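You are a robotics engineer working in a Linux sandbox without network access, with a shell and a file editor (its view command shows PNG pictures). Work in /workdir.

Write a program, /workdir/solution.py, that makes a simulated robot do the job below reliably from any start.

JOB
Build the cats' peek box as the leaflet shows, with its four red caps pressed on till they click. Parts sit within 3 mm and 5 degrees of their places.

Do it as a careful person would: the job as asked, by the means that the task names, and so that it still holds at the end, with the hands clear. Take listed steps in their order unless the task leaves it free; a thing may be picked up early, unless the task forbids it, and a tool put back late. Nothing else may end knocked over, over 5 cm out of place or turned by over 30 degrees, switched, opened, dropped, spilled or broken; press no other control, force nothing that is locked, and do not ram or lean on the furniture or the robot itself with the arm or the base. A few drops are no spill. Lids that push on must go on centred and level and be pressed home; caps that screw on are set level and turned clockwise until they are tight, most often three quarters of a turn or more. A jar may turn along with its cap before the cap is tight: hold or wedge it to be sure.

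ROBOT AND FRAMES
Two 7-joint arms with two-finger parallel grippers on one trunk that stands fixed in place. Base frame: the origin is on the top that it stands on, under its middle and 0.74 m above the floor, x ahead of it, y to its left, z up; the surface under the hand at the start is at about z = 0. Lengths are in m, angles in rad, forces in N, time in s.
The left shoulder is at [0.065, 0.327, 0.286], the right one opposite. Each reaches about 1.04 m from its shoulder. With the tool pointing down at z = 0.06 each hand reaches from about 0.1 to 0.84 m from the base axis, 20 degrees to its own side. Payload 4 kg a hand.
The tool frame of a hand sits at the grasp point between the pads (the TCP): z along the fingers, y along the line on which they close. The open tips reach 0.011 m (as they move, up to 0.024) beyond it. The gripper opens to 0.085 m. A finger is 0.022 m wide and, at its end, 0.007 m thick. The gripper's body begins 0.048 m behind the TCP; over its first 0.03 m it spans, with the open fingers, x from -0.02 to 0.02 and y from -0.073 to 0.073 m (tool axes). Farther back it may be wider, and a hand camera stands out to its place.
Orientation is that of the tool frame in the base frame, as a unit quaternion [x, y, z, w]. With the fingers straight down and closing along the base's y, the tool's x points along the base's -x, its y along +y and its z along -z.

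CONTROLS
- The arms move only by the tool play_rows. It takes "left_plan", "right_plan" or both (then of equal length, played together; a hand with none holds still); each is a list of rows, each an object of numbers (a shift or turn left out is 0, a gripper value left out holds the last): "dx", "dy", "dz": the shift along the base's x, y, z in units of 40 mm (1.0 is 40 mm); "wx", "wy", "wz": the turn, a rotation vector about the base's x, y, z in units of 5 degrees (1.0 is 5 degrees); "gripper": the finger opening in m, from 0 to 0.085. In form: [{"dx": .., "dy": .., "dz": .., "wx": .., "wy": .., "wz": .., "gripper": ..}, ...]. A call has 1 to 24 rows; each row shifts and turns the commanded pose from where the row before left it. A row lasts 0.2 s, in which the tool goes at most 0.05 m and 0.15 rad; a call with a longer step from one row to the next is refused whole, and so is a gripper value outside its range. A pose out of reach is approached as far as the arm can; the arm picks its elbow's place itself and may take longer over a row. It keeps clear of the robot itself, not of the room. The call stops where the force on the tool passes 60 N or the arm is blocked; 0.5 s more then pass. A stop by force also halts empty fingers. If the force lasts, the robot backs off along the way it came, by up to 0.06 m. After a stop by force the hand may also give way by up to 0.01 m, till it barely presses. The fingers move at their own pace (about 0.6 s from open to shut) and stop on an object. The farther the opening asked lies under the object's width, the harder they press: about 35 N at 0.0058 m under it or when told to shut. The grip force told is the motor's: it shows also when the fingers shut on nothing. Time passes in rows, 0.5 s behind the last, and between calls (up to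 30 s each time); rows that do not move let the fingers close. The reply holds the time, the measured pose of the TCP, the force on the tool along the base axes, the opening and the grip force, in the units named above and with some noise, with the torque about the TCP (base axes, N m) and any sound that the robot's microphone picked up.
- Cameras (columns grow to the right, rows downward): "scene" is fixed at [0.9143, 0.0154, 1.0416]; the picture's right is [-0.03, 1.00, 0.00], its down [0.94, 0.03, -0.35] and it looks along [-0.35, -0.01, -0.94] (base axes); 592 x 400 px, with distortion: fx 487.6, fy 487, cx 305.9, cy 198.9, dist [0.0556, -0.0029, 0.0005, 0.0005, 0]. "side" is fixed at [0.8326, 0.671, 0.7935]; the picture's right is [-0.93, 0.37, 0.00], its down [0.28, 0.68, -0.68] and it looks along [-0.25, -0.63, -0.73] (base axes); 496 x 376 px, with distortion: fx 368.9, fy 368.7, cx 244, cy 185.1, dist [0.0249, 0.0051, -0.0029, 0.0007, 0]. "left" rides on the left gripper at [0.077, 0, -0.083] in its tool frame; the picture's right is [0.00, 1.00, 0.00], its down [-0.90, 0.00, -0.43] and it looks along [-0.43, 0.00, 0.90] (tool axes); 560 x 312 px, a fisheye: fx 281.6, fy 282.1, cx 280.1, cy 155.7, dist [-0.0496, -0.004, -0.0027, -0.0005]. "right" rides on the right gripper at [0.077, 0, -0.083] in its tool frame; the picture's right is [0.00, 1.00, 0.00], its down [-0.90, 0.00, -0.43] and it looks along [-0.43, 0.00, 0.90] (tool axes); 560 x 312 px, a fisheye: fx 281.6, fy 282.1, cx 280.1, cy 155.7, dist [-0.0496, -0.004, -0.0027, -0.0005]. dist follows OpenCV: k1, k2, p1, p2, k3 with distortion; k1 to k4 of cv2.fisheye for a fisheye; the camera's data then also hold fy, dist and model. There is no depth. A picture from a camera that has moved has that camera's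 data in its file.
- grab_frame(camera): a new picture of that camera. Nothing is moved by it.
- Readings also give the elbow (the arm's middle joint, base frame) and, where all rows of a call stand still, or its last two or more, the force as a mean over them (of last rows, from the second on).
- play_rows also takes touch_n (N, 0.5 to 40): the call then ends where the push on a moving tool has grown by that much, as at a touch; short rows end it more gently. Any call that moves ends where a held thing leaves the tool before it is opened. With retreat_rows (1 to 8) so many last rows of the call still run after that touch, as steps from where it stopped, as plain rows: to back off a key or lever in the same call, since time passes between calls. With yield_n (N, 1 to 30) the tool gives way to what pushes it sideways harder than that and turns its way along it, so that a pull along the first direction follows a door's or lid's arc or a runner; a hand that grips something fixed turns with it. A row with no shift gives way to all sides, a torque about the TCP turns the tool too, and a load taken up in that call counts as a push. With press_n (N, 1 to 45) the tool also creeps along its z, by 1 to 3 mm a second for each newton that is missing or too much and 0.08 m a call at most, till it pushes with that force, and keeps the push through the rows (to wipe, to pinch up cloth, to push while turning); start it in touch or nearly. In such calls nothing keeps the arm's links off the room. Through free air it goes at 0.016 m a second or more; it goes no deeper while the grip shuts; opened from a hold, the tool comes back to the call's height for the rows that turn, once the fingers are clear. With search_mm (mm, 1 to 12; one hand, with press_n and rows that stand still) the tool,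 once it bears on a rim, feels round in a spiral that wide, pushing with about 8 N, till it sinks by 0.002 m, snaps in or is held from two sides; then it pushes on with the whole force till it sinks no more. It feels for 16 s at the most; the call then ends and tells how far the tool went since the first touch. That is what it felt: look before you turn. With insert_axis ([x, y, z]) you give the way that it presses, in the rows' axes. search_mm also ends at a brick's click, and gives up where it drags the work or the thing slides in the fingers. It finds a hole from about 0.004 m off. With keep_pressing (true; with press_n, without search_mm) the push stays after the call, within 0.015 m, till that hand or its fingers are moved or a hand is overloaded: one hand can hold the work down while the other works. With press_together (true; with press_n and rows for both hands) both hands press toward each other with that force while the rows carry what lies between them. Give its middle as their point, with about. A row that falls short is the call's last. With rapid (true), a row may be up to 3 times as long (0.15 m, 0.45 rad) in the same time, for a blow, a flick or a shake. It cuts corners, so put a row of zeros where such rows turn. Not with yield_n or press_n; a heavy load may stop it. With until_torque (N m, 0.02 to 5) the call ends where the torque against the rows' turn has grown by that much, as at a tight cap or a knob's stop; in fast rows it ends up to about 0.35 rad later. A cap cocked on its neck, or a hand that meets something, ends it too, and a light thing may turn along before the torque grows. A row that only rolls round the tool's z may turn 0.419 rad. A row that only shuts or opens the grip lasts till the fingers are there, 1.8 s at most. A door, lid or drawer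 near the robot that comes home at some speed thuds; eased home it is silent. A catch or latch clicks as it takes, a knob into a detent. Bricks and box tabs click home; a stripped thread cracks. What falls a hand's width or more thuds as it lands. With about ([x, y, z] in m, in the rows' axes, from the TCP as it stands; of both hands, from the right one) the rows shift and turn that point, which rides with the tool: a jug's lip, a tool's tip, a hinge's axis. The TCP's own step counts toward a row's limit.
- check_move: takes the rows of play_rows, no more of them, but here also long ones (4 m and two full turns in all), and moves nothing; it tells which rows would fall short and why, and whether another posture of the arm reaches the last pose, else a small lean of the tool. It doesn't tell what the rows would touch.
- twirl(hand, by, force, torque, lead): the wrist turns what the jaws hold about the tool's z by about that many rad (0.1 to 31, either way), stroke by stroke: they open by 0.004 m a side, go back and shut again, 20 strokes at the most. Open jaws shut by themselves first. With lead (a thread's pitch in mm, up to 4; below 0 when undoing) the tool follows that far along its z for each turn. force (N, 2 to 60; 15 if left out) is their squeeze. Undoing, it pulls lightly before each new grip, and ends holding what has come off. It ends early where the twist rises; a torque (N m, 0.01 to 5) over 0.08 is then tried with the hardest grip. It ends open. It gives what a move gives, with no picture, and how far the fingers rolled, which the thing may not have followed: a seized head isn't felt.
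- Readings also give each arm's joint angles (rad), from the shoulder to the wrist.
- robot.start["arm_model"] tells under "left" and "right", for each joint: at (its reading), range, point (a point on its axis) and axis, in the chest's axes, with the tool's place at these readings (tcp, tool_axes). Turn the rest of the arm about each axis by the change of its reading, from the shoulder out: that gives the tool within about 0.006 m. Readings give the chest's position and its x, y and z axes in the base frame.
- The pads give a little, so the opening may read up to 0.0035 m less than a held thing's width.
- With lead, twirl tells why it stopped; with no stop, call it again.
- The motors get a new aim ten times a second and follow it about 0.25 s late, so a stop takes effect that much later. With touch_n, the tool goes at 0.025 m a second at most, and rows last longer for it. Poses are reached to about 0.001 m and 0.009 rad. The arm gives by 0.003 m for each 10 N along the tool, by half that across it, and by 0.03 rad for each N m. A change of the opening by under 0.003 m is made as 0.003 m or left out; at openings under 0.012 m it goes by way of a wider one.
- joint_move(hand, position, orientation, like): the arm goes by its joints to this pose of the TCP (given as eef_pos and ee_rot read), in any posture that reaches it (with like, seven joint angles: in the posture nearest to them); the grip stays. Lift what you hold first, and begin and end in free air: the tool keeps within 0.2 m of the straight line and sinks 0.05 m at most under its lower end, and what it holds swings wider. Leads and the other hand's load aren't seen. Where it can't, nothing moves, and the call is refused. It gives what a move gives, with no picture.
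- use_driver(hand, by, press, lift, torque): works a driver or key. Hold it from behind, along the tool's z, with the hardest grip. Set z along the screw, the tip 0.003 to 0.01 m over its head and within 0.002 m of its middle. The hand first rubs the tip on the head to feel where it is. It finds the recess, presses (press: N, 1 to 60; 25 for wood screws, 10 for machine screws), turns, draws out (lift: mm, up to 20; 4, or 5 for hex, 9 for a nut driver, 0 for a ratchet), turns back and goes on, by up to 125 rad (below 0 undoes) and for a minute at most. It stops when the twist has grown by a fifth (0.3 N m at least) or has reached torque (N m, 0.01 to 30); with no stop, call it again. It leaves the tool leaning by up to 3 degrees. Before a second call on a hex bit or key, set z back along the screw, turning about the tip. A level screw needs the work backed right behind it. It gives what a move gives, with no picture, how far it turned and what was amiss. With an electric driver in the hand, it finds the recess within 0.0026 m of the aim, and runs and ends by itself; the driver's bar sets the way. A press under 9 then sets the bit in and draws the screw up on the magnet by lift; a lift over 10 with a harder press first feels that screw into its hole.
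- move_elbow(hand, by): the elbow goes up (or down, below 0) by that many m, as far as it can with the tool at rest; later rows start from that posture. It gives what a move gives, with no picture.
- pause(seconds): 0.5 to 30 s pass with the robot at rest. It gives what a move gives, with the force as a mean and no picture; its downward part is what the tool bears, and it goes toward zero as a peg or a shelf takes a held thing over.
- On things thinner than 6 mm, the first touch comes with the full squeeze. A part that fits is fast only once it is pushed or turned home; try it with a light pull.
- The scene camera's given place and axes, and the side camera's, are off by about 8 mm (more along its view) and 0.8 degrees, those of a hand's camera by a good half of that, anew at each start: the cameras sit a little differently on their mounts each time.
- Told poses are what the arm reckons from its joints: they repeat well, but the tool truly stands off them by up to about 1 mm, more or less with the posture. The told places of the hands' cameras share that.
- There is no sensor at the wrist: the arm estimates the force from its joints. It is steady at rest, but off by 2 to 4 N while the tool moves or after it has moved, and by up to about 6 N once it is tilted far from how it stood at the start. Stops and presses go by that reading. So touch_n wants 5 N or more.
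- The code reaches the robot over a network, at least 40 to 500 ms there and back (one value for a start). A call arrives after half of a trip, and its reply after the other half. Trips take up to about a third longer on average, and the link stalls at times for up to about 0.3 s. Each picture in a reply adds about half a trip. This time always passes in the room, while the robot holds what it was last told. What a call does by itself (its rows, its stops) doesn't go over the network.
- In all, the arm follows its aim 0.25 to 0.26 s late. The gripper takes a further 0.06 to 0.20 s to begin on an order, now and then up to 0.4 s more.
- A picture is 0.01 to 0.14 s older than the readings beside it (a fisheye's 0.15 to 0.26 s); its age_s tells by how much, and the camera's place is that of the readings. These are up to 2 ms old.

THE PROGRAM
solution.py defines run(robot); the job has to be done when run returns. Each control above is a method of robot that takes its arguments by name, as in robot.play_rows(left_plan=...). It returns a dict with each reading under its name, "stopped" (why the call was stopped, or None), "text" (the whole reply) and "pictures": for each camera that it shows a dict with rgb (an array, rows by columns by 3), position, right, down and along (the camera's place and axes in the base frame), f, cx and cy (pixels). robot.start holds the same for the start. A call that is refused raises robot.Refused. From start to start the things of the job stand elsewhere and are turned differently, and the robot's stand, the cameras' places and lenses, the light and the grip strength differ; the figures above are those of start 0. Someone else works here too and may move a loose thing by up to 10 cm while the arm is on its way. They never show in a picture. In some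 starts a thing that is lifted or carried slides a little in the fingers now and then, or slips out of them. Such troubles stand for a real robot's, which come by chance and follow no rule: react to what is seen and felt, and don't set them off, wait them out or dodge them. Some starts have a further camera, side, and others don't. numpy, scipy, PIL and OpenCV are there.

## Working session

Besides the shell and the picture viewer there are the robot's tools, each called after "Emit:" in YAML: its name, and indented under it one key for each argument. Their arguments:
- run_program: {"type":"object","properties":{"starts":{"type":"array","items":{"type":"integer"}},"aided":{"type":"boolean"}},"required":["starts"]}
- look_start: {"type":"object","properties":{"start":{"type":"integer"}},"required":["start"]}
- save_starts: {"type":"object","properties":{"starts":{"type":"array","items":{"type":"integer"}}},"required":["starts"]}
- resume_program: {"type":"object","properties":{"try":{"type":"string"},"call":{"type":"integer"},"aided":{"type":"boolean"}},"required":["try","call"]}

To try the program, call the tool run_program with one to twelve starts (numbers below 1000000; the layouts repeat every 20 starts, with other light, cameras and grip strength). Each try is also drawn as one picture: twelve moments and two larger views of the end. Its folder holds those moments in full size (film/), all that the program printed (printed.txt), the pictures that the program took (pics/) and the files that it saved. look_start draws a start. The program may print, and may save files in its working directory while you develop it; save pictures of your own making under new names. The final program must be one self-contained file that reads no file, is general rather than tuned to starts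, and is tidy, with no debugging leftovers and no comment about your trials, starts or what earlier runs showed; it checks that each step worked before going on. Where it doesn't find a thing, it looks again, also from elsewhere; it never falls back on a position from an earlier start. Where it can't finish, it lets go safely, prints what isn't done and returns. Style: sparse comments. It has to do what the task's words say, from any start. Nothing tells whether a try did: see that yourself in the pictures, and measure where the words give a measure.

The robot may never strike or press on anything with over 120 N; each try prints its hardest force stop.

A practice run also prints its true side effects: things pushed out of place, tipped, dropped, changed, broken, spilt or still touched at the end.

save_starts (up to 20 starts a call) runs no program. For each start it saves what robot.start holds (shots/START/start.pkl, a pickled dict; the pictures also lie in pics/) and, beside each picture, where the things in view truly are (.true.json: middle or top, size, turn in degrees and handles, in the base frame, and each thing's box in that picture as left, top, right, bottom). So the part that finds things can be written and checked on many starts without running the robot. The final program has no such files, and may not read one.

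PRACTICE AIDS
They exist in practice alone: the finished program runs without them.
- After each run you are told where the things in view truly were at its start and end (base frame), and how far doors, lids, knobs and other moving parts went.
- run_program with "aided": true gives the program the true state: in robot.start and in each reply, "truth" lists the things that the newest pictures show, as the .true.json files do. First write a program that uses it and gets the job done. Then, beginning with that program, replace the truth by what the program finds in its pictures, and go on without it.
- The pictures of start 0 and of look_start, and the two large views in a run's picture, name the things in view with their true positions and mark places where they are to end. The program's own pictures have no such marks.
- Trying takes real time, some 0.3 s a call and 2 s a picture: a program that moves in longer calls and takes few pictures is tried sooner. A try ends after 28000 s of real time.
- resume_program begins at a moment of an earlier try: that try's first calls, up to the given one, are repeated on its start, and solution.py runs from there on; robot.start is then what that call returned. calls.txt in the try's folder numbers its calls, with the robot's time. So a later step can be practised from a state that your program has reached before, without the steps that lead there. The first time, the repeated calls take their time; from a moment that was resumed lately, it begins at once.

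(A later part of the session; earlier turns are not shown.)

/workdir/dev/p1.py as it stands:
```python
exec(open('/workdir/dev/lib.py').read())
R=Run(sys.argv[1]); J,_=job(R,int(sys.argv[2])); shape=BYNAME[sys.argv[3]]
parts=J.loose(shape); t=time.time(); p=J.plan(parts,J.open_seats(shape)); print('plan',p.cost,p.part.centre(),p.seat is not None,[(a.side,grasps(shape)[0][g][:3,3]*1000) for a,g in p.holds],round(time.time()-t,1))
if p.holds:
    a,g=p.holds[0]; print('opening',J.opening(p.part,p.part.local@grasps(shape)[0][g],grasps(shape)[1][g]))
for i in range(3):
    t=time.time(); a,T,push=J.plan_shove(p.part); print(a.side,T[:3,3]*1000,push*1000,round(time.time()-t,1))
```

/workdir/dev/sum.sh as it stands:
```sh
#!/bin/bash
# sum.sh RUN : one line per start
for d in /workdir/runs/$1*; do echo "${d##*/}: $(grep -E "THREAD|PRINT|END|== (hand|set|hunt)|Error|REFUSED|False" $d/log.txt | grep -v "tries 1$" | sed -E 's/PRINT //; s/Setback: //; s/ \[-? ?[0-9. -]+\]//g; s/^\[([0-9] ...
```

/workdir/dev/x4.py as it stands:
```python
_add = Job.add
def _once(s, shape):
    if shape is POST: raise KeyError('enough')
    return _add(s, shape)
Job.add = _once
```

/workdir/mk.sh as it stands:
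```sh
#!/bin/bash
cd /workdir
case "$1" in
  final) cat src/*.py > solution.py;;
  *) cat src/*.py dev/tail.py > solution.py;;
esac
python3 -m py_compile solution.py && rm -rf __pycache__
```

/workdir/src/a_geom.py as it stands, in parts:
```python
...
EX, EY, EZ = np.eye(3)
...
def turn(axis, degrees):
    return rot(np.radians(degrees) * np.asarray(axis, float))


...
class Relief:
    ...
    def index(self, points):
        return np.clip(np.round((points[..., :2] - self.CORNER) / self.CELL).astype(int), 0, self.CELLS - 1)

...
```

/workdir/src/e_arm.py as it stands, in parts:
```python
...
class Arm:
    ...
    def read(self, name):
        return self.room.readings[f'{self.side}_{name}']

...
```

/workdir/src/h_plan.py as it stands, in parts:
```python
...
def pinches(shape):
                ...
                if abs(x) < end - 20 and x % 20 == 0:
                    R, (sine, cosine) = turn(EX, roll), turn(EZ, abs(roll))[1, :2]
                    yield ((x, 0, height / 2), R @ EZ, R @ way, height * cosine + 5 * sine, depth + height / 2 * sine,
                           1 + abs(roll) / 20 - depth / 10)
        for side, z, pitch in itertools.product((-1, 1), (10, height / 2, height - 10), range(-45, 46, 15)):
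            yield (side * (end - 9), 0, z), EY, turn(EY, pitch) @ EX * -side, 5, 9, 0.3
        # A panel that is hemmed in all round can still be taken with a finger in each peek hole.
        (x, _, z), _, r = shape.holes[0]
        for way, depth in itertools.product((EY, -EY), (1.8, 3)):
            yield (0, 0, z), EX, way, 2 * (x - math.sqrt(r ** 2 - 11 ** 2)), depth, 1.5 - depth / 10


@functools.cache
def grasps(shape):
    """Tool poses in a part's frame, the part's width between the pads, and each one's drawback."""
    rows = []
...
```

```bash
cd /workdir && python3 - <<'E'
import re
p='src/h_plan.py'; s=open(p).read()
old=s[s.index("        for way, depth in itertools.product((EY, -EY), (1.8, 3)):\n"):s.index("\n\n@functools.cache")]
new='''        for way, roll in itertools.product((EY, -EY), (-20, -10, 0, 10, 20)):
            sine, cosine = turn(EZ, abs(roll))[1, :2]
            width = 2 * (x - math.sqrt(r ** 2 - (11 / cosine) ** 2))
            yield (0, 0, z), EX, turn(EX, roll) @ way, width, 2.5 + 7 * sine, 1.2 + abs(roll) / 25
'''
s=s.replace(old,new); open(p,'w').write(s)
E
tail -n +38 src/h_plan.py | head -14; python3 dev/p1.py 022_start298 27 'short divider'
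```

```text
                    R, (sine, cosine) = turn(EX, roll), turn(EZ, abs(roll))[1, :2]
                    yield ((x, 0, height / 2), R @ EZ, R @ way, height * cosine + 5 * sine, depth + height / 2 * sine,
                           1 + abs(roll) / 20 - depth / 10)
        for side, z, pitch in itertools.product((-1, 1), (10, height / 2, height - 10), range(-45, 46, 15)):
            yield (side * (end - 9), 0, z), EY, turn(EY, pitch) @ EX * -side, 5, 9, 0.3
        # A panel that is hemmed in all round can still be taken with a finger in each peek hole.
        (x, _, z), _, r = shape.holes[0]
        for way, roll in itertools.product((EY, -EY), (-20, -10, 0, 10, 20)):
            sine, cosine = turn(EZ, abs(roll))[1, :2]
            width = 2 * (x - math.sqrt(r ** 2 - (11 / cosine) ** 2))
            yield (0, 0, z), EX, turn(EX, roll) @ way, width, 2.5 + 7 * sine, 1.2 + abs(roll) / 25


@functools.cache
plan 5.487221626156165 [0.58 0.24 0.04] True [('left', array([  0.  , -17.83,  33.64])), ('right', array([-50.  ,   0.  ,  66.92]))] 0.7
opening 0.05536892789594765
left [571.89 326.8   53.73] [ 40.   -69.28   0.  ] 1.1
left [575.55 324.94  53.73] [ 45.   -53.62   0.  ] 1.3
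left [541.21 171.08  53.57] [75.18 27.36  0.  ] 0.4
```

```bash
cd /workdir && python3 dev/resume.py 022_start298 26 dev/x4.py
```

```text
resume 022_start298 call 157
```

Emit:
resume_program:
  try: "022_start298"
  call: 157
  aided: true

```text
start 298: the program ran to its end; ended at 454 s after 68 calls; force stops 0; side effects: none; picture: runs/023_start298/film.png
truly, at the start (base frame, m): corner post middle [0.672, -0.447, 0.052], turned -52.0 degrees; corner post middle [0.635, -0.339, 0.053], turned 90.0 degrees; corner post middle [0.578, -0.524, 0.013], turned 161.0 degrees; corner post middle [0.692, -0.221, 0.052], turned 130.0 degrees; long wall middle [0.455, 0.255, 0.038], turned 90.0 degrees; short wall middle [0.555, 0.255, 0.039], turned 90.0 degrees; long wall middle [0.405, 0.255, 0.038], turned 90.0 degrees; short wall middle [0.505, 0.255, 0.039], turned 90.0 degrees; long divider middle [0.655, 0.255, 0.04], turned 90.0 degrees; short divider middle [0.605, 0.255, 0.041], turned 90.0 degrees; peek box lid middle [0.465, -0.305, 0.033], turned 90.0 degrees; post cap middle [0.697, -0.02, 0.02], turned -89.0 degrees; post cap middle [0.591, -0.227, 0.02], turned 149.0 degrees; post cap middle [0.648, -0.025, 0.02], turned -177.0 degrees; post cap middle [0.648, 0.07, 0.02], turned 90.0 degrees; peek box leaflet middle [0.204, 0.036, 0.133], turned 96.0 degrees
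truly, at the end (base frame, m): corner post middle [0.672, -0.447, 0.052], turned -52.0 degrees; corner post middle [0.635, -0.339, 0.053], turned 90.0 degrees; corner post middle [0.578, -0.524, 0.013], turned 161.0 degrees; corner post middle [0.692, -0.221, 0.052], turned 130.0 degrees; long wall middle [0.455, 0.255, 0.038], turned 90.0 degrees; short wall middle [0.555, 0.255, 0.039], turned 90.0 degrees; long wall middle [0.405, 0.255, 0.038], turned 90.0 degrees; short wall middle [0.505, 0.255, 0.039], turned 90.0 degrees; long divider middle [0.5, -0.019, 0.052], turned -90.0 degrees; short divider middle [0.5, -0.02, 0.053], turned 180.0 degrees; peek box lid middle [0.465, -0.305, 0.033], turned 90.0 degrees; post cap middle [0.697, -0.02, 0.02], turned -89.0 degrees; post cap middle [0.591, -0.227, 0.02], turned 149.0 degrees; post cap middle [0.648, -0.025, 0.02], turned -177.0 degrees; post cap middle [0.648, 0.07, 0.02], turned 90.0 degrees
```

```bash
cd /workdir && cut -c1-230 runs/023_start298/log.txt | head -70
```

```text
[0 0] == add short divider #1
[9 349] inspect short divider True +2 0.79 28 [608 244  26] z[-0.84  0.    0.55] yaw90 true[-0.2  0.4  0.6] yaw90.0 tilt57 #2
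[9 349] PLAN short divider 5.51 [608 244  26] z[-0.84  0.    0.55] yaw90 seat [ 0.  0. 12.] left [  0 -18  34] z[ 0.    0.98 -0.17] yaw-90 right [-50   0  67] z[ 0.  0. -1.] yaw180 lean 23 0 cpu 0.7 #3
[14 359] take left err [ 0.99  0.04 -0.43  0.23  0.02 -0.11] true[0.1 0.4 0.6] yaw90.0 tilt57
[15 361]    width 0.042 32.5 [2.3, -0.6, 0.6]
[16 362] == hand_over  #4
[23 376] gauge [0.74 0.8  0.64] inhand [-0.   0.4 -0.1 -0.2 -0.3  0.1] floor [0. 0. 0. 0.] obs [ 0.4 -0.2 -0.1] err  #5
[26 381] gauge [0.74 0.79 0.48] inhand [-0.1  0.4 -0.1 -0.2 -0.5  0.1] floor [0. 0. 0. 0.] obs [ 0.4 -0.3  0.2] err  #6
[27 384] take right err [-0.31  0.02  0.49  0.11 -0.14  0.09] true[-0.2  0.3  0.1] yaw173.0 tilt41
[28 386]    width 0.0048 30.8 [-2.0, 0.4, 0.2]
[40 411] gauge [0.65 0.72 0.78] inhand [ 0.6  0.   0.   0.2  0.  -0.1] floor [ 0.8 -0.2  0.   0. ] obs [0.1 0.6 0. ] err [-0.3 -0.2 78.9 -0.   0.1  0.4] #7
[41 414]       lower 70.0 [0. 0.] [-0.2  0.6 69.6  0.1  0.  -0.2] [-1.7, 1.2, 0.0]
[43 414] gauge [0.66 0.72 0.79] inhand [ 0.7  0.  -0.1  0.2 -0.1 -0.1] floor [-0.1  0.1 -0.1 -0. ] obs [ 0.1  0.2 -0. ] err [-0.   0.5 69.8  0.2  0.1 -0.1] #8
[44 416]       lower 67.0 [0. 0.] [-0.3 -0.4 67.4  0.2  0.1 -0.1] [-0.5, 2.4, 0.4]
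[45 418]       lower 63.5 [0. 0.] [ 0.3 -0.3 63.5 -0.3  0.  -0.1] [0.1, 1.3, 1.2]
[46 420]       lower 54.0 [0. 0.] [ 0.   0.2 53.9 -0.3  0.  -0.1] [-1.0, 0.6, 1.7]
[48 420] gauge [0.62 0.75 0.81] inhand [ 0.6  0.1 -0.1  0.1 -0.1 -0.1] floor [ 0.1  0.1 -0.   0.1] obs [ 0.3  0.3 -0.1] err [-0.2  0.1 53.9 -0.3 -0.  -0.2] #9
[48 420] THREAD short divider 61 tries 1
[49 423]       lower 36.5 [0. 0.] [ 0.2 -0.6 36.1  0.1 -0.   0.4] [-1.7, -0.3, 0.8]
[50 425]       lower 33.0 [0. 0.] [-0.7 -0.3 32.9  0.1 -0.  -0.2] [-1.5, -0.2, -0.5]
[51 427]       lower 23.5 [0. 0.] [ 0.6  0.3 23.7  0.1 -0.  -0.2] [-0.6, 0.4, 0.1]
[53 427] gauge [0.71 0.81 0.84] inhand [ 0.3  0.1  0.   0.2 -0.  -0.2] floor [-0.4 -0.2 -0.1 -0.1] obs [-0.6  0.2  0.1] err [ 0.7  0.5 23.7  0.1 -0.2 -0. ] #10
[53 427] THREAD short divider 30 tries 1
[54 430]       lower 10.0 [0. 0.] [-0.1 -0.3  9.8 -0.1  0.2 -0. ] [0.0, 0.6, -1.1]
[55 431]       lower 6.5 [0. 0.] [-0.2 -0.1  7.1 -0.1  0.2 -0. ] [-0.6, 0.3, -1.2]
[56 433]       lower -1.0 [0. 0.] [ 0.5  0.5  0.3  0.1  0.  -0. ] [-0.2, -0.1, 1.9]
[58 433] gauge [0.68 0.76 0.86] inhand [ 0.3  0.2  0.4  0.2 -0.1 -0.2] floor [ 0.1  0.1 -0.2  0. ] obs [-0.3 -0.   0.1] err [ 0.4  0.3  0.1  0.2  0.1 -0. ] #11
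[58 433] THREAD short divider 4 tries 1
[62 437] register 0.82 [-0.   0.3  0.1 -0. ]
[62 437] sits short divider True [ 0.2 -0.   0.1 -0.2 -0.  -0.1] misfit 0.3 [  0.78 243.01] lead 4 true[-0.6 -0.4  0.6] yaw180.0 tilt0 #12
[62 437] PRINT Stopped: KeyError('enough')
[68 454] PRINT Not done: 4 x post to fit, 2 x long wall to fit, 2 x short wall to fit, 1 x lid to fit, 4 x cap to fit
[68 454] END cpu 9 MB 201
```

```bash
cd /workdir && python3 dev/resume.py 022_start283 118
```

```text
resume 022_start283 call 514
```

Emit:
resume_program:
  try: "022_start283"
  call: 514
  aided: true

```text
start 283: the program ran to its end; ended at 1354 s after 199 calls; force stops 0; side effects: none; picture: runs/024_start283/film.png
truly, at the start (base frame, m): corner post middle [0.613, -0.47, 0.042], turned 134.0 degrees; corner post middle [0.679, -0.439, 0.052], turned -148.0 degrees; corner post middle [0.635, -0.273, 0.053], turned 0.0 degrees; corner post middle [0.677, -0.22, 0.052], turned 134.0 degrees; long wall middle [0.455, 0.255, 0.038], turned 90.0 degrees; short wall middle [0.555, 0.255, 0.039], turned 90.0 degrees; long wall middle [0.405, 0.255, 0.038], turned 90.0 degrees; short wall middle [0.505, 0.255, 0.039], turned 90.0 degrees; long divider middle [0.655, 0.255, 0.04], turned 90.0 degrees; short divider middle [0.605, 0.255, 0.041], turned 90.0 degrees; peek box lid middle [0.465, -0.305, 0.033], turned 90.0 degrees; post cap middle [0.648, -0.11, 0.02], turned 90.0 degrees; post cap middle [0.713, -0.028, 0.014], turned 26.0 degrees; post cap middle [0.526, 0.124, 0.02], turned -84.0 degrees; post cap middle [0.648, 0.07, 0.02], turned 90.0 degrees; peek box leaflet middle [0.227, 0.073, 0.133], turned 91.0 degrees
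truly, at the end (base frame, m): corner post middle [0.568, -0.117, 0.057], turned 90.0 degrees; corner post middle [0.568, 0.077, 0.057], turned -179.0 degrees; corner post middle [0.434, -0.117, 0.057], turned 0.0 degrees; corner post middle [0.434, 0.077, 0.057], turned -90.0 degrees; long wall middle [0.568, -0.02, 0.054], turned -90.0 degrees; short wall middle [0.501, 0.076, 0.055], turned -180.0 degrees; long wall middle [0.434, -0.02, 0.054], turned 90.0 degrees; short wall middle [0.502, -0.117, 0.055], turned 180.0 degrees; long divider middle [0.501, -0.02, 0.052], turned 90.0 degrees; short divider middle [0.501, -0.021, 0.053], turned -180.0 degrees; peek box lid middle [0.501, -0.02, 0.099], turned -90.0 degrees; post cap middle [0.434, -0.117, 0.1], turned 73.0 degrees; post cap middle [0.568, -0.117, 0.1], turned -18.0 degrees; post cap middle [0.568, 0.077, 0.1], turned 98.0 degrees; post cap middle [0.434, 0.077, 0.1], turned -113.0 degrees
```

```bash
cd /workdir && dev/sum.sh 024 40; grep -nE "gauge|lower|THREAD|PLAN|register" runs/024_start283/log.txt | cut -c1-210 | head -16; ./mk.sh
```

```text
024_start283: 199 The peek box is built.|199 END cpu 32 MB 225|
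3:[7 1003] PLAN lid 0.0 [ 465 -305   18] z[0. 0. 1.] yaw-90 seat [ 0.  0. 74.] right [ 0  0 34] z[ 0.  0. -1.] yaw60 lean 0 0 cpu 0.1 #3
6:[25 1043] gauge [0.78 0.7  0.77] inhand [-0.4  0.1 -0.3  0.1 -0.4 -0.4] floor [ 0.   0.4 -0.3  0.1] obs [-0.4 -0.6  0. ] err [ 0.1 -0.4 33.6 -0.6 -0.   0.1] #4
7:[26 1047]       lower 24.0 [0. 0.] [-0.2  0.1 24.5 -0.1 -0.1  0.2] [-0.3, 0.4, 1.0]
8:[28 1047] gauge [0.8  0.77 0.77] inhand [-0.4  0.1 -0.3  0.1 -0.3 -0.4] floor [ 0.   0.1 -0.  -0. ] obs [-0.3 -0.8  0.1] err [-0.2 -0.  24.5 -0.1 -0.2  0.2] #5
9:[29 1050]       lower 21.0 [0. 0.] [-0.2  0.1 20.8  0.2  0.4 -0.4] [-0.3, 0.5, 2.5]
10:[30 1052]       lower 17.5 [0. 0.] [ 0.3  0.  17.8  0.  -0.2  0.2] [-0.6, -0.3, 1.7]
11:[31 1054]       lower 8.0 [0. 0.] [ 0.3  0.   7.6  0.  -0.2  0.2] [0.4, 0.2, 1.4]
12:[33 1054] gauge [0.78 0.82 0.81] inhand [-0.4  0.1 -0.3  0.1 -0.4 -0.4] floor [ 0.2 -0.   0.4  0. ] obs [-0.5 -0.6 -0.2] err [ 0.   0.1  7.2  0.  -0.2  0.2] #6
13:[33 1054] THREAD lid 15 tries 1
14:[34 1058]       lower -1.8 [0. 0.] [-0.1  0.3  0.  -0.   0.1 -0.4] [-0.5, -0.5, 4.3]
15:[36 1058] gauge [0.77 0.82 0.81] inhand [-0.5  0.1 -0.4  0.2 -0.6 -0.6] floor [ 0.1 -0.   0.3 -0. ] obs [-0.4 -0.8 -0.1] err [-0.1  0.3 -0.2 -0.2 -0.1 -0.2] #7
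16:[40 1063] register 0.81 [ 0.  -0.1 -0.2  0. ]
23:[53 1086] PLAN cap 0.78 [ 648 -111   10] z[ 0. -0.  1.] yaw84 seat [-97.  67.  80.] right [ 0  0 31] z[ 0.  0. -1.] yaw-60 lean 0 0 cpu 1.4 #14
28:[69 1116] gauge [0.64 0.59 0.73] inhand [-0.6 -0.   0.5 -0.1  0.2  0. ] floor [-0.3  0.3 -0.7 -0.2] obs [ 0.3 -0.2  0.6] err [ 0.6 -1.  27.4  0.  -0.4  0.2] #15
29:[70 1119]       lower 18.0 [0. 0.] [-0.1  0.5 18.3  0.1  0.2  0.3] [-0.8, -0.3, 1.8]
30:[72 1119] gauge [0.65 0.59 0.72] inhand [-0.9 -0.   1.   0.   0.5 -0. ] floor [-0.2  0.2  0.4  0. ] obs [ 0.4 -0.3  0.4] err [-0.3  0.4 17.5  0.2 -0.2  0.3] #16
```

Emit:
run_program:
  starts: [282,284,287,288,289,290,292,294,296,297]
  aided: true

```text
start 282: the program ran to its end; ended at 1544 s after 802 calls; force stops 0; side effects: none; picture: runs/025_start282/film.png
truly, at the start (base frame, m): corner post middle [0.635, -0.305, 0.053], turned 180.0 degrees; corner post middle [0.635, -0.239, 0.053], turned 90.0 degrees; corner post middle [0.635, -0.173, 0.053], turned 0.0 degrees; corner post middle [0.635, -0.107, 0.053], turned 180.0 degrees; long wall middle [0.455, 0.355, 0.038], turned 90.0 degrees; short wall middle [0.555, 0.355, 0.039], turned 90.0 degrees; long wall middle [0.405, 0.355, 0.038], turned 90.0 degrees; short wall middle [0.505, 0.355, 0.039], turned 90.0 degrees; long divider middle [0.655, 0.355, 0.04], turned 90.0 degrees; short divider middle [0.605, 0.355, 0.041], turned 90.0 degrees; peek box lid middle [0.465, -0.205, 0.033], turned 90.0 degrees; post cap middle [0.711, -0.124, 0.015], turned -93.0 degrees; post cap middle [0.648, 0.05, 0.02], turned 90.0 degrees; post cap middle [0.648, 0.11, 0.02], turned 90.0 degrees; post cap middle [0.712, 0.343, 0.014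], turned 132.0 degrees; peek box floor middle [0.5, 0.08, 0.018], turned 90.0 degrees
truly, at the end (base frame, m): corner post middle [0.434, -0.018, 0.057], turned 0.0 degrees; corner post middle [0.567, 0.177, 0.057], turned -180.0 degrees; corner post middle [0.568, -0.018, 0.057], turned 91.0 degrees; corner post middle [0.434, 0.176, 0.057], turned -90.0 degrees; long wall middle [0.568, 0.079, 0.054], turned 90.0 degrees; short wall middle [0.5, 0.176, 0.055], turned 0.0 degrees; long wall middle [0.434, 0.079, 0.054], turned -90.0 degrees; short wall middle [0.501, -0.018, 0.055], turned 0.0 degrees; long divider middle [0.5, 0.079, 0.052], turned 90.0 degrees; short divider middle [0.5, 0.079, 0.053], turned -180.0 degrees; peek box lid middle [0.5, 0.079, 0.099], turned -90.0 degrees; post cap middle [0.568, -0.018, 0.1], turned -7.0 degrees; post cap middle [0.434, 0.176, 0.1], turned 66.0 degrees; post cap middle [0.434, -0.018, 0.1], turned -7.0 degrees; post cap middle [0.567, 0.177, 0.1], turned -135.0 degrees; tea towel middle [0.75, -0.702, 0.142], its own corners [[0.917, -0.815, 0.14], [0.915, -0.811, 0.142], [0.908, -0.812, 0.143], [0.904, -0.812, 0.146]], 27% lying open

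start 284: the program ran to its end; ended at 1306 s after 741 calls; force stops 0; side effects: none; picture: runs/025_start284/film.png
truly, at the start (base frame, m): corner post middle [0.543, -0.404, 0.013], turned 161.0 degrees; corner post middle [0.635, -0.239, 0.053], turned 90.0 degrees; corner post middle [0.635, -0.173, 0.053], turned 0.0 degrees; corner post middle [0.635, -0.107, 0.053], turned 180.0 degrees; long wall middle [0.455, 0.355, 0.038], turned 90.0 degrees; short wall middle [0.555, 0.355, 0.039], turned 90.0 degrees; long wall middle [0.405, 0.355, 0.038], turned 90.0 degrees; short wall middle [0.505, 0.355, 0.039], turned 90.0 degrees; long divider middle [0.655, 0.355, 0.04], turned 90.0 degrees; short divider middle [0.605, 0.355, 0.041], turned 90.0 degrees; peek box lid middle [0.465, -0.205, 0.033], turned 90.0 degrees; post cap middle [0.648, -0.01, 0.02], turned 90.0 degrees; post cap middle [0.633, 0.072, 0.02], turned -89.0 degrees; post cap middle [0.648, 0.11, 0.02], turned 90.0 degrees; post cap middle [0.648, 0.17, 0.02], turned 90.0 degrees; peek box leaflet middle [0.238, 0.021, 0.133], turned 87.0 degrees
truly, at the end (base frame, m): corner post middle [0.568, 0.177, 0.057], turned -180.0 degrees; corner post middle [0.434, -0.017, 0.057], turned 0.0 degrees; corner post middle [0.568, -0.017, 0.057], turned 90.0 degrees; corner post middle [0.434, 0.177, 0.057], turned -90.0 degrees; long wall middle [0.568, 0.08, 0.054], turned 90.0 degrees; short wall middle [0.501, -0.017, 0.055], turned 0.0 degrees; long wall middle [0.434, 0.08, 0.054], turned 90.0 degrees; short wall middle [0.502, 0.177, 0.055], turned 180.0 degrees; long divider middle [0.501, 0.08, 0.052], turned 90.0 degrees; short divider middle [0.501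, 0.08, 0.053], turned 180.0 degrees; peek box lid middle [0.501, 0.08, 0.099], turned -90.0 degrees; post cap middle [0.568, -0.017, 0.1], turned 73.0 degrees; post cap middle [0.434, 0.177, 0.1], turned -107.0 degrees; post cap middle [0.434, -0.017, 0.1], turned -37.0 degrees; post cap middle [0.568, 0.177, 0.1], turned -125.0 degrees; tea towel middle [0.75, -0.702, 0.142], its own corners [[0.917, -0.815, 0.14], [0.915, -0.811, 0.142], [0.908, -0.812, 0.143], [0.904, -0.812, 0.146]], 27% lying open

start 287: the program ran to its end; ended at 1177 s after 720 calls; force stops 0; side effects: none; picture: runs/025_start287/film.png
truly, at the start (base frame, m): corner post middle [0.635, -0.405, 0.053], turned -180.0 degrees; corner post middle [0.655, -0.465, 0.042], turned -95.0 degrees; corner post middle [0.635, -0.273, 0.053], turned 0.0 degrees; corner post middle [0.635, -0.207, 0.053], turned -180.0 degrees; long wall middle [0.455, 0.255, 0.038], turned 90.0 degrees; short wall middle [0.555, 0.255, 0.039], turned 90.0 degrees; long wall middle [0.405, 0.255, 0.038], turned 90.0 degrees; short wall middle [0.505, 0.255, 0.039], turned 90.0 degrees; long divider middle [0.655, 0.255, 0.04], turned 90.0 degrees; short divider middle [0.605, 0.255, 0.041], turned 90.0 degrees; peek box lid middle [0.465, -0.305, 0.033], turned 90.0 degrees; post cap middle [0.648, -0.11, 0.02], turned 90.0 degrees; post cap middle [0.681, -0.023, 0.02], turned -179.0 degrees; post cap middle [0.587, -0.23, 0.02], turned 115.0 degrees; post cap middle [0.648, 0.07, 0.02], turned 90.0 degrees; peek box floor middle [0.5, -0.02, 0.018], turned 90.0 degrees
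truly, at the end (base frame, m): corner post middle [0.434, 0.078, 0.057], turned -90.0 degrees; corner post middle [0.433, -0.117, 0.057], turned 0.0 degrees; corner post middle [0.568, 0.077, 0.057], turned -180.0 degrees; corner post middle [0.568, -0.117, 0.057], turned 90.0 degrees; long wall middle [0.434, -0.02, 0.054], turned 90.0 degrees; short wall middle [0.501, 0.078, 0.055], turned 180.0 degrees; long wall middle [0.568, -0.02, 0.054], turned 90.0 degrees; short wall middle [0.5, -0.117, 0.055], turned 0.0 degrees; long divider middle [0.501, -0.02, 0.052], turned 90.0 degrees; short divider middle [0.501, -0.02, 0.053], turned -180.0 degrees; peek box lid middle [0.5, -0.019, 0.099], turned -90.0 degrees; post cap middle [0.568, -0.117, 0.1], turned -163.0 degrees; post cap middle [0.568, 0.077, 0.1], turned -74.0 degrees; post cap middle [0.433, -0.117, 0.1], turned -147.0 degrees; post cap middle [0.434, 0.078, 0.1], turned 112.0 degrees

start 288: the program ran to its end; ended at 1687 s after 808 calls; force stops 0; side effects: none; picture: runs/025_start288/film.png
truly, at the start (base frame, m): corner post middle [0.568, -0.405, 0.013], turned -16.0 degrees; corner post middle [0.628, -0.371, 0.042], turned 86.0 degrees; corner post middle [0.635, -0.173, 0.053], turned 0.0 degrees; corner post middle [0.635, -0.107, 0.053], turned -180.0 degrees; long wall middle [0.455, 0.355, 0.038], turned 90.0 degrees; short wall middle [0.555, 0.355, 0.039], turned 90.0 degrees; long wall middle [0.405, 0.355, 0.038], turned 90.0 degrees; short wall middle [0.505, 0.355, 0.039], turned 90.0 degrees; long divider middle [0.655, 0.355, 0.04], turned 90.0 degrees; short divider middle [0.605, 0.355, 0.041], turned 90.0 degrees; peek box lid middle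 [0.465, -0.205, 0.033], turned 90.0 degrees; post cap middle [0.49, 0.264, 0.02], turned -93.0 degrees; post cap middle [0.648, 0.05, 0.02], turned 90.0 degrees; post cap middle [0.648, 0.11, 0.02], turned 90.0 degrees; post cap middle [0.648, 0.17, 0.02], turned 90.0 degrees; peek box floor middle [0.5, 0.08, 0.018], turned 90.0 degrees
truly, at the end (base frame, m): corner post middle [0.568, 0.177, 0.057], turned -180.0 degrees; corner post middle [0.434, -0.018, 0.057], turned 0.0 degrees; corner post middle [0.568, -0.018, 0.057], turned 90.0 degrees; corner post middle [0.434, 0.176, 0.057], turned -90.0 degrees; long wall middle [0.568, 0.079, 0.054], turned 90.0 degrees; short wall middle [0.501, -0.018, 0.055], turned 0.0 degrees; long wall middle [0.434, 0.079, 0.054], turned -90.0 degrees; short wall middle [0.501, 0.177, 0.055], turned 0.0 degrees; long divider middle [0.501, 0.079, 0.052], turned -90.0 degrees; short divider middle [0.501, 0.079, 0.053], turned -180.0 degrees; peek box lid middle [0.5, 0.079, 0.099], turned 90.0 degrees; post cap middle [0.568, -0.018, 0.1], turned 59.0 degrees; post cap middle [0.434, 0.176, 0.1], turned -152.0 degrees; post cap middle [0.434, -0.018, 0.1], turned 152.0 degrees; post cap middle [0.568, 0.177, 0.1], turned 12.0 degrees; tea towel middle [0.75, -0.701, 0.142], its own corners [[0.917, -0.815, 0.14], [0.915, -0.811, 0.142], [0.909, -0.812, 0.143], [0.904, -0.812, 0.146]], 27% lying open

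start 289: the program ran to its end; ended at 1642 s after 928 calls; force stops 0; side effects: none; picture: runs/025_start289/film.png
truly, at the start (base frame, m): corner post middle [0.635, -0.405, 0.053], turned 180.0 degrees; corner post middle [0.616, -0.467, 0.042], turned 11.0 degrees; corner post middle [0.561, -0.473, 0.042], turned -44.0 degrees; corner post middle [0.635, -0.207, 0.053], turned 180.0 degrees; long wall middle [0.455, 0.255, 0.038], turned 90.0 degrees; short wall middle [0.555, 0.255, 0.039], turned 90.0 degrees; long wall middle [0.405, 0.255, 0.038], turned 90.0 degrees; short wall middle [0.505, 0.255, 0.039], turned 90.0 degrees; long divider middle [0.655, 0.255, 0.04], turned 90.0 degrees; short divider middle [0.605, 0.255, 0.041], turned 90.0 degrees; peek box lid middle [0.465, -0.305, 0.033], turned 90.0 degrees; post cap middle [0.648, -0.11, 0.02], turned 90.0 degrees; post cap middle [0.626, -0.031, 0.02], turned 6.0 degrees; post cap middle [0.733, 0.213, 0.01], turned -157.0 degrees; post cap middle [0.712, 0.185, 0.014], turned 142.0 degrees; peek box leaflet middle [0.207, 0.063, 0.133], turned 88.0 degrees
truly, at the end (base frame, m): corner post middle [0.566, 0.078, 0.057], turned 180.0 degrees; corner post middle [0.567, -0.116, 0.057], turned 88.0 degrees; corner post middle [0.433, 0.078, 0.057], turned -90.0 degrees; corner post middle [0.433, -0.116, 0.057], turned 1.0 degrees; long wall middle [0.567, -0.019, 0.054], turned 90.0 degrees; short wall middle [0.499, 0.078, 0.055], turned 0.0 degrees; long wall middle [0.433, -0.019, 0.054], turned -90.0 degrees; short wall middle [0.5, -0.116, 0.055], turned -180.0 degrees; long divider middle [0.5, -0.019, 0.052], turned 90.0 degrees; short divider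 middle [0.5, -0.019, 0.053], turned -180.0 degrees; peek box lid middle [0.5, -0.019, 0.099], turned -90.0 degrees; post cap middle [0.433, -0.116, 0.1], turned 22.0 degrees; post cap middle [0.433, 0.078, 0.1], turned -5.0 degrees; post cap middle [0.567, -0.116, 0.1], turned 31.0 degrees; post cap middle [0.566, 0.078, 0.1], turned -167.0 degrees

start 290: the program ran to its end; ended at 1414 s after 711 calls; force stops 0; side effects: none; picture: runs/025_start290/film.png
truly, at the start (base frame, m): corner post middle [0.585, -0.322, 0.052], turned -169.0 degrees; corner post middle [0.635, -0.239, 0.053], turned 90.0 degrees; corner post middle [0.602, -0.367, 0.042], turned -103.0 degrees; corner post middle [0.635, -0.107, 0.053], turned -180.0 degrees; long wall middle [0.455, 0.355, 0.038], turned 90.0 degrees; short wall middle [0.555, 0.355, 0.039], turned 90.0 degrees; long wall middle [0.405, 0.355, 0.038], turned 90.0 degrees; short wall middle [0.505, 0.355, 0.039], turned 90.0 degrees; long divider middle [0.655, 0.355, 0.04], turned 90.0 degrees; short divider middle [0.605, 0.355, 0.041], turned 90.0 degrees; peek box lid middle [0.465, -0.205, 0.033], turned 90.0 degrees; post cap middle [0.687, -0.12, 0.02], turned 57.0 degrees; post cap middle [0.482, 0.235, 0.02], turned -149.0 degrees; post cap middle [0.67, 0.076, 0.02], turned 137.0 degrees; post cap middle [0.648, 0.17, 0.02], turned 90.0 degrees; peek box floor middle [0.5, 0.08, 0.018], turned 90.0 degrees
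truly, at the end (base frame, m): corner post middle [0.433, -0.017, 0.057], turned 0.0 degrees; corner post middle [0.433, 0.177, 0.057], turned -90.0 degrees; corner post middle [0.567, -0.017, 0.057], turned 90.0 degrees; corner post middle [0.567, 0.177, 0.057], turned 180.0 degrees; long wall middle [0.567, 0.08, 0.054], turned 90.0 degrees; short wall middle [0.555, 0.355, 0.039], turned 90.0 degrees; long wall middle [0.379, 0.1, 0.013], turned 90.0 degrees; short wall middle [0.505, 0.355, 0.039], turned 90.0 degrees; long divider middle [0.5, 0.08, 0.052], turned -90.0 degrees; short divider middle [0.501, 0.08, 0.053], turned 180.0 degrees; peek box lid middle [0.465, -0.205, 0.033], turned 90.0 degrees; post cap middle [0.687, -0.12, 0.02], turned 57.0 degrees; post cap middle [0.482, 0.235, 0.02], turned -149.0 degrees; post cap middle [0.67, 0.076, 0.02], turned 137.0 degrees; post cap middle [0.648, 0.17, 0.02], turned 90.0 degrees; tea towel middle [0.75, -0.701, 0.142], its own corners [[0.917, -0.815, 0.14], [0.915, -0.811, 0.142], [0.909, -0.812, 0.143], [0.904, -0.812, 0.146]], 27% lying open

start 292: the program ran to its end; ended at 1299 s after 775 calls; force stops 0; side effects: none; picture: runs/025_start292/film.png
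truly, at the start (base frame, m): corner post middle [0.582, -0.469, 0.042], turned -12.0 degrees; corner post middle [0.635, -0.339, 0.053], turned 90.0 degrees; corner post middle [0.635, -0.273, 0.053], turned 0.0 degrees; corner post middle [0.69, -0.226, 0.052], turned 179.0 degrees; long wall middle [0.455, 0.255, 0.038], turned 90.0 degrees; short wall middle [0.555, 0.255, 0.039], turned 90.0 degrees; long wall middle [0.405, 0.255, 0.038], turned 90.0 degrees; short wall middle [0.505, 0.255, 0.039], turned 90.0 degrees; long divider middle [0.655, 0.255, 0.04], turned 90.0 degrees; short divider middle [0.605, 0.255, 0.041], turned 90.0 degrees; peek box lid middle [0.465, -0.305, 0.033], turned 90.0 degrees; post cap middle [0.648, -0.11, 0.02], turned 90.0 degrees; post cap middle [0.512, 0.126, 0.02], turned 45.0 degrees; post cap middle [0.712, -0.021, 0.014], turned -72.0 degrees; post cap middle [0.648, 0.07, 0.02], turned 90.0 degrees; peek box leaflet middle [0.178, 0.044, 0.133], turned 86.0 degrees
truly, at the end (base frame, m): corner post middle [0.568, 0.076, 0.057], turned -180.0 degrees; corner post middle [0.567, -0.118, 0.057], turned 89.0 degrees; corner post middle [0.433, -0.118, 0.057], turned 0.0 degrees; corner post middle [0.434, 0.076, 0.057], turned -91.0 degrees; long wall middle [0.567, -0.021, 0.054], turned -90.0 degrees; short wall middle [0.5, -0.118, 0.055], turned -180.0 degrees; long wall middle [0.433, -0.021, 0.054], turned -90.0 degrees; short wall middle [0.5, 0.076, 0.055], turned 180.0 degrees; long divider middle [0.5, -0.021, 0.052], turned 90.0 degrees; short divider middle [0.5, -0.021, 0.053], turned 180.0 degrees; peek box lid middle [0.5, -0.021, 0.099], turned 90.0 degrees; post cap middle [0.434, 0.076, 0.1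], turned -109.0 degrees; post cap middle [0.433, -0.118, 0.1], turned 71.0 degrees; post cap middle [0.567, -0.118, 0.1], turned 53.0 degrees; post cap middle [0.568, 0.076, 0.1], turned 76.0 degrees

start 294: the program ran to its end; ended at 1475 s after 785 calls; force stops 0; side effects: none; picture: runs/025_start294/film.png
truly, at the start (base frame, m): corner post middle [0.627, -0.511, 0.013], turned -143.0 degrees; corner post middle [0.671, -0.468, 0.042], turned 178.0 degrees; corner post middle [0.635, -0.273, 0.053], turned 0.0 degrees; corner post middle [0.635, -0.207, 0.053], turned -180.0 degrees; long wall middle [0.455, 0.255, 0.038], turned 90.0 degrees; short wall middle [0.555, 0.255, 0.039], turned 90.0 degrees; long wall middle [0.405, 0.255, 0.038], turned 90.0 degrees; short wall middle [0.505, 0.255, 0.039], turned 90.0 degrees; long divider middle [0.655, 0.255, 0.04], turned 90.0 degrees; short divider middle [0.605, 0.255, 0.041], turned 90.0 degrees; peek box lid middle [0.437, -0.347, 0.033], turned 92.0 degrees; post cap middle [0.648, -0.11, 0.02], turned 90.0 degrees; post cap middle [0.685, -0.221, 0.02], turned 176.0 degrees; post cap middle [0.648, 0.01, 0.02], turned 90.0 degrees; post cap middle [0.648, 0.07, 0.02], turned 90.0 degrees; peek box leaflet middle [0.222, 0.024, 0.133], turned 84.0 degrees
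truly, at the end (base frame, m): corner post middle [0.569, 0.077, 0.057], turned -180.0 degrees; corner post middle [0.435, -0.118, 0.057], turned 0.0 degrees; corner post middle [0.569, -0.117, 0.057], turned 90.0 degrees; corner post middle [0.434, 0.076, 0.057], turned -90.0 degrees; long wall middle [0.569, -0.02, 0.054], turned -90.0 degrees; short wall middle [0.502, -0.117, 0.055], turned 0.0 degrees; long wall middle [0.435, -0.02, 0.054], turned -90.0 degrees; short wall middle [0.502, 0.077, 0.055], turned 0.0 degrees; long divider middle [0.502, -0.02, 0.052], turned -90.0 degrees; short divider middle [0.502, -0.02, 0.053], turned -180.0 degrees; peek box lid middle [0.502, -0.02, 0.099], turned -90.0 degrees; post cap middle [0.569, -0.117, 0.1], turned -153.0 degrees; post cap middle [0.434, 0.076, 0.1], turned -172.0 degrees; post cap middle [0.435, -0.118, 0.1], turned 100.0 degrees; post cap middle [0.569, 0.077, 0.1], turned -161.0 degrees

start 296: the program ran to its end; ended at 2009 s after 1100 calls; force stops 0; side effects: none; picture: runs/025_start296/film.png
truly, at the start (base frame, m): corner post middle [0.553, -0.274, 0.042], turned -101.0 degrees; corner post middle [0.599, -0.315, 0.013], turned 152.0 degrees; corner post middle [0.635, -0.073, 0.053], turned 0.0 degrees; corner post middle [0.595, -0.024, 0.052], turned -168.0 degrees; long wall middle [0.455, 0.455, 0.038], turned 90.0 degrees; short wall middle [0.555, 0.455, 0.039], turned 90.0 degrees; long wall middle [0.405, 0.455, 0.038], turned 90.0 degrees; short wall middle [0.505, 0.455, 0.039], turned 90.0 degrees; long divider middle [0.655, 0.455, 0.04], turned 90.0 degrees; short divider middle [0.605, 0.455, 0.041], turned 90.0 degrees; peek box lid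 middle [0.465, -0.105, 0.033], turned 90.0 degrees; post cap middle [0.511, 0.347, 0.02], turned -29.0 degrees; post cap middle [0.648, 0.15, 0.02], turned 90.0 degrees; post cap middle [0.648, 0.21, 0.02], turned 90.0 degrees; post cap middle [0.648, 0.27, 0.02], turned 90.0 degrees; peek box floor middle [0.5, 0.18, 0.018], turned 90.0 degrees
truly, at the end (base frame, m): corner post middle [0.569, 0.083, 0.057], turned 90.0 degrees; corner post middle [0.569, 0.277, 0.057], turned 180.0 degrees; corner post middle [0.435, 0.083, 0.057], turned 0.0 degrees; corner post middle [0.435, 0.277, 0.057], turned -90.0 degrees; long wall middle [0.435, 0.18, 0.054], turned -90.0 degrees; short wall middle [0.503, 0.083, 0.055], turned -180.0 degrees; long wall middle [0.569, 0.181, 0.054], turned -90.0 degrees; short wall middle [0.502, 0.277, 0.055], turned 0.0 degrees; long divider middle [0.502, 0.18, 0.052], turned -90.0 degrees; short divider middle [0.503, 0.18, 0.053], turned -180.0 degrees; peek box lid middle [0.502, 0.18, 0.099], turned 90.0 degrees; post cap middle [0.435, 0.083, 0.1], turned 147.0 degrees; post cap middle [0.569, 0.083, 0.1], turned -21.0 degrees; post cap middle [0.569, 0.277, 0.1], turned 110.0 degrees; post cap middle [0.435, 0.277, 0.1], turned -19.0 degrees; tea towel middle [0.75, -0.602, 0.142], its own corners [[0.917, -0.715, 0.14], [0.915, -0.711, 0.142], [0.908, -0.712, 0.143], [0.904, -0.712, 0.146]], 27% lying open

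start 297: the program ran to its end; ended at 1327 s after 730 calls; force stops 0; side effects: none; picture: runs/025_start297/film.png
truly, at the start (base frame, m): corner post middle [0.59, -0.329, 0.052], turned 67.0 degrees; corner post middle [0.677, -0.322, 0.052], turned -16.0 degrees; corner post middle [0.635, -0.173, 0.053], turned 0.0 degrees; corner post middle [0.635, -0.107, 0.053], turned -180.0 degrees; long wall middle [0.455, 0.355, 0.038], turned 90.0 degrees; short wall middle [0.555, 0.355, 0.039], turned 90.0 degrees; long wall middle [0.405, 0.355, 0.038], turned 90.0 degrees; short wall middle [0.505, 0.355, 0.039], turned 90.0 degrees; long divider middle [0.655, 0.355, 0.04], turned 90.0 degrees; short divider middle [0.605, 0.355, 0.041], turned 90.0 degrees; peek box lid middle [0.465, -0.205, 0.033], turned 90.0 degrees; post cap middle [0.691, 0.068, 0.02], turned -91.0 degrees; post cap middle [0.648, 0.05, 0.02], turned 90.0 degrees; post cap middle [0.648, 0.11, 0.02], turned 90.0 degrees; post cap middle [0.519, 0.253, 0.02], turned 121.0 degrees; peek box floor middle [0.5, 0.08, 0.018], turned 90.0 degrees
truly, at the end (base frame, m): corner post middle [0.433, -0.018, 0.057], turned -1.0 degrees; corner post middle [0.567, -0.018, 0.057], turned 90.0 degrees; corner post middle [0.567, 0.176, 0.057], turned -180.0 degrees; corner post middle [0.433, 0.176, 0.057], turned -90.0 degrees; long wall middle [0.567, 0.079, 0.054], turned -90.0 degrees; short wall middle [0.501, -0.018, 0.055], turned -180.0 degrees; long wall middle [0.433, 0.079, 0.054], turned 90.0 degrees; short wall middle [0.501, 0.176, 0.055], turned 180.0 degrees; long divider middle [0.5, 0.079, 0.052], turned -90.0 degrees; short divider middle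 [0.5, 0.079, 0.053], turned 180.0 degrees; peek box lid middle [0.5, 0.079, 0.099], turned 90.0 degrees; post cap middle [0.433, 0.176, 0.1], turned 16.0 degrees; post cap middle [0.433, -0.018, 0.1], turned -109.0 degrees; post cap middle [0.567, 0.176, 0.1], turned 179.0 degrees; post cap middle [0.567, -0.018, 0.1], turned 108.0 degrees; tea towel middle [0.75, -0.701, 0.142], its own corners [[0.917, -0.815, 0.14], [0.915, -0.811, 0.142], [0.909, -0.812, 0.143], [0.904, -0.812, 0.146]], 27% lying open
```

```bash
cd /workdir && dev/sum.sh 025 30
```

```text
025_start282: 80 == hunt cap #10|580 THREAD short wall 58 tries 4|802 The peek box is built.|802 END cpu 255 MB 336|
025_start284: 279 == hand_over  #56|477 THREAD short wall 58 tries 3|741 The peek box is built.|741 END cpu 235 MB 336|
025_start287: 400 THREAD long wall 58 tries 2|456 THREAD short wall 58 tries 2|720 The peek box is built.|720 END cpu 213 MB 330|
025_start288: 290 == hand_over  #55|671 the cap is not where it was|697 inspect cap False +3 0.04 -10 z[-0.  0.  1.] yaw171 true[-38.  -60|697 lost a cap|711 == hunt cap #159|808 The peek box is built.|808 END cpu 243 MB 336|
025_start289: 81 == hunt cap #10|731 the fingers could not get round the cap|758 == hand_over  #160|802 == hunt cap #168|826 inspect cap False +3 0.31 2 z[-0.9   0.36  0.24] yaw-111 true[-22.|928 The peek box is built.|928 END cpu 304 MB 336|
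025_start290: 335 lost a long wall|348 == hunt long wall #71|425 there is no way to get at the long wall|448 there is no way to get at the long wall|468 there is no way to get at the long wall|488 there is no way to get at the long wall|508 there is no way to get at the long wall|528 there is no way to get at the long wall|548 there is no way to get at the long wall|568 there is no way to get at the long wall|588 there is no way to get at the long wall|608 there is no way to get at the long wall|628 there is no way to get at the long wall|648 there is no way to get at the long wall|668 there is no way to get at the long wall|688 there is no way to get at the long wall|708 there is no way to get at the long wall|711 Not done: 1 x long wall to fit, 2 x short wall to fit, 1 x lid to |711 END cpu 376 MB 336|
025_start292: 579 inspect cap False +3 0.12 -9 z[ 0. -0.  1.] yaw-141 true[74.4 10.1|579 lost a cap|593 == hunt cap #136|775 The peek box is built.|775 END cpu 251 MB 337|
025_start294: 80 == hunt cap #10|322 == hand_over  #60|566 THREAD short wall 58 tries 2|785 The peek box is built.|785 END cpu 234 MB 336|
025_start296: 77 == hunt long divider #10|173 sits long divider False misfit 3.8 lead 4 true[ 0.7 -0.6 -0.3] yaw|310 THREAD post 12 tries 2|354 == hand_over  #67|412 THREAD post 12 tries 4|655 lost a lid|668 == hunt lid #154|696 lost a lid|709 == hunt lid #172|786 THREAD lid 15 tries 6|786 the lid does not go in|806 sits short wall False misfit 3.4 lead 106 true[ 1.1 -2.9  0.3] yaw|806 sits long wall False misfit 1.3 lead 122 true[ 1.  -1.9 -0.6] yaw-|806 sits long wall False misfit 3.0 lead 43 true[ 1.  -4.  -0.8] yaw-9|806 sits post False misfit 2.0 lead -8 true[ 1.1 -3.  -0.1] yaw-180.0 |806 sits short divider False misfit 1.6 lead 0 true[ 1.  -3.   0.3] ya|806 sits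 long divider False misfit 0.7 lead -2 true[ 1.  -4.  -0.7] ya|806 the box has come apart|806 == set_down  #202|917 sits lid False misfit 3.4 lead 223 true[ 1.7 -3.  -0.2] yaw90.0 ti|1048 THREAD cap 9 tries 4|1100 The peek box is built.|1100 END cpu 367 MB 336|
025_start297: 348 THREAD long wall 73 tries 2|730 The peek box is built.|730 END cpu 220 MB 331|
```

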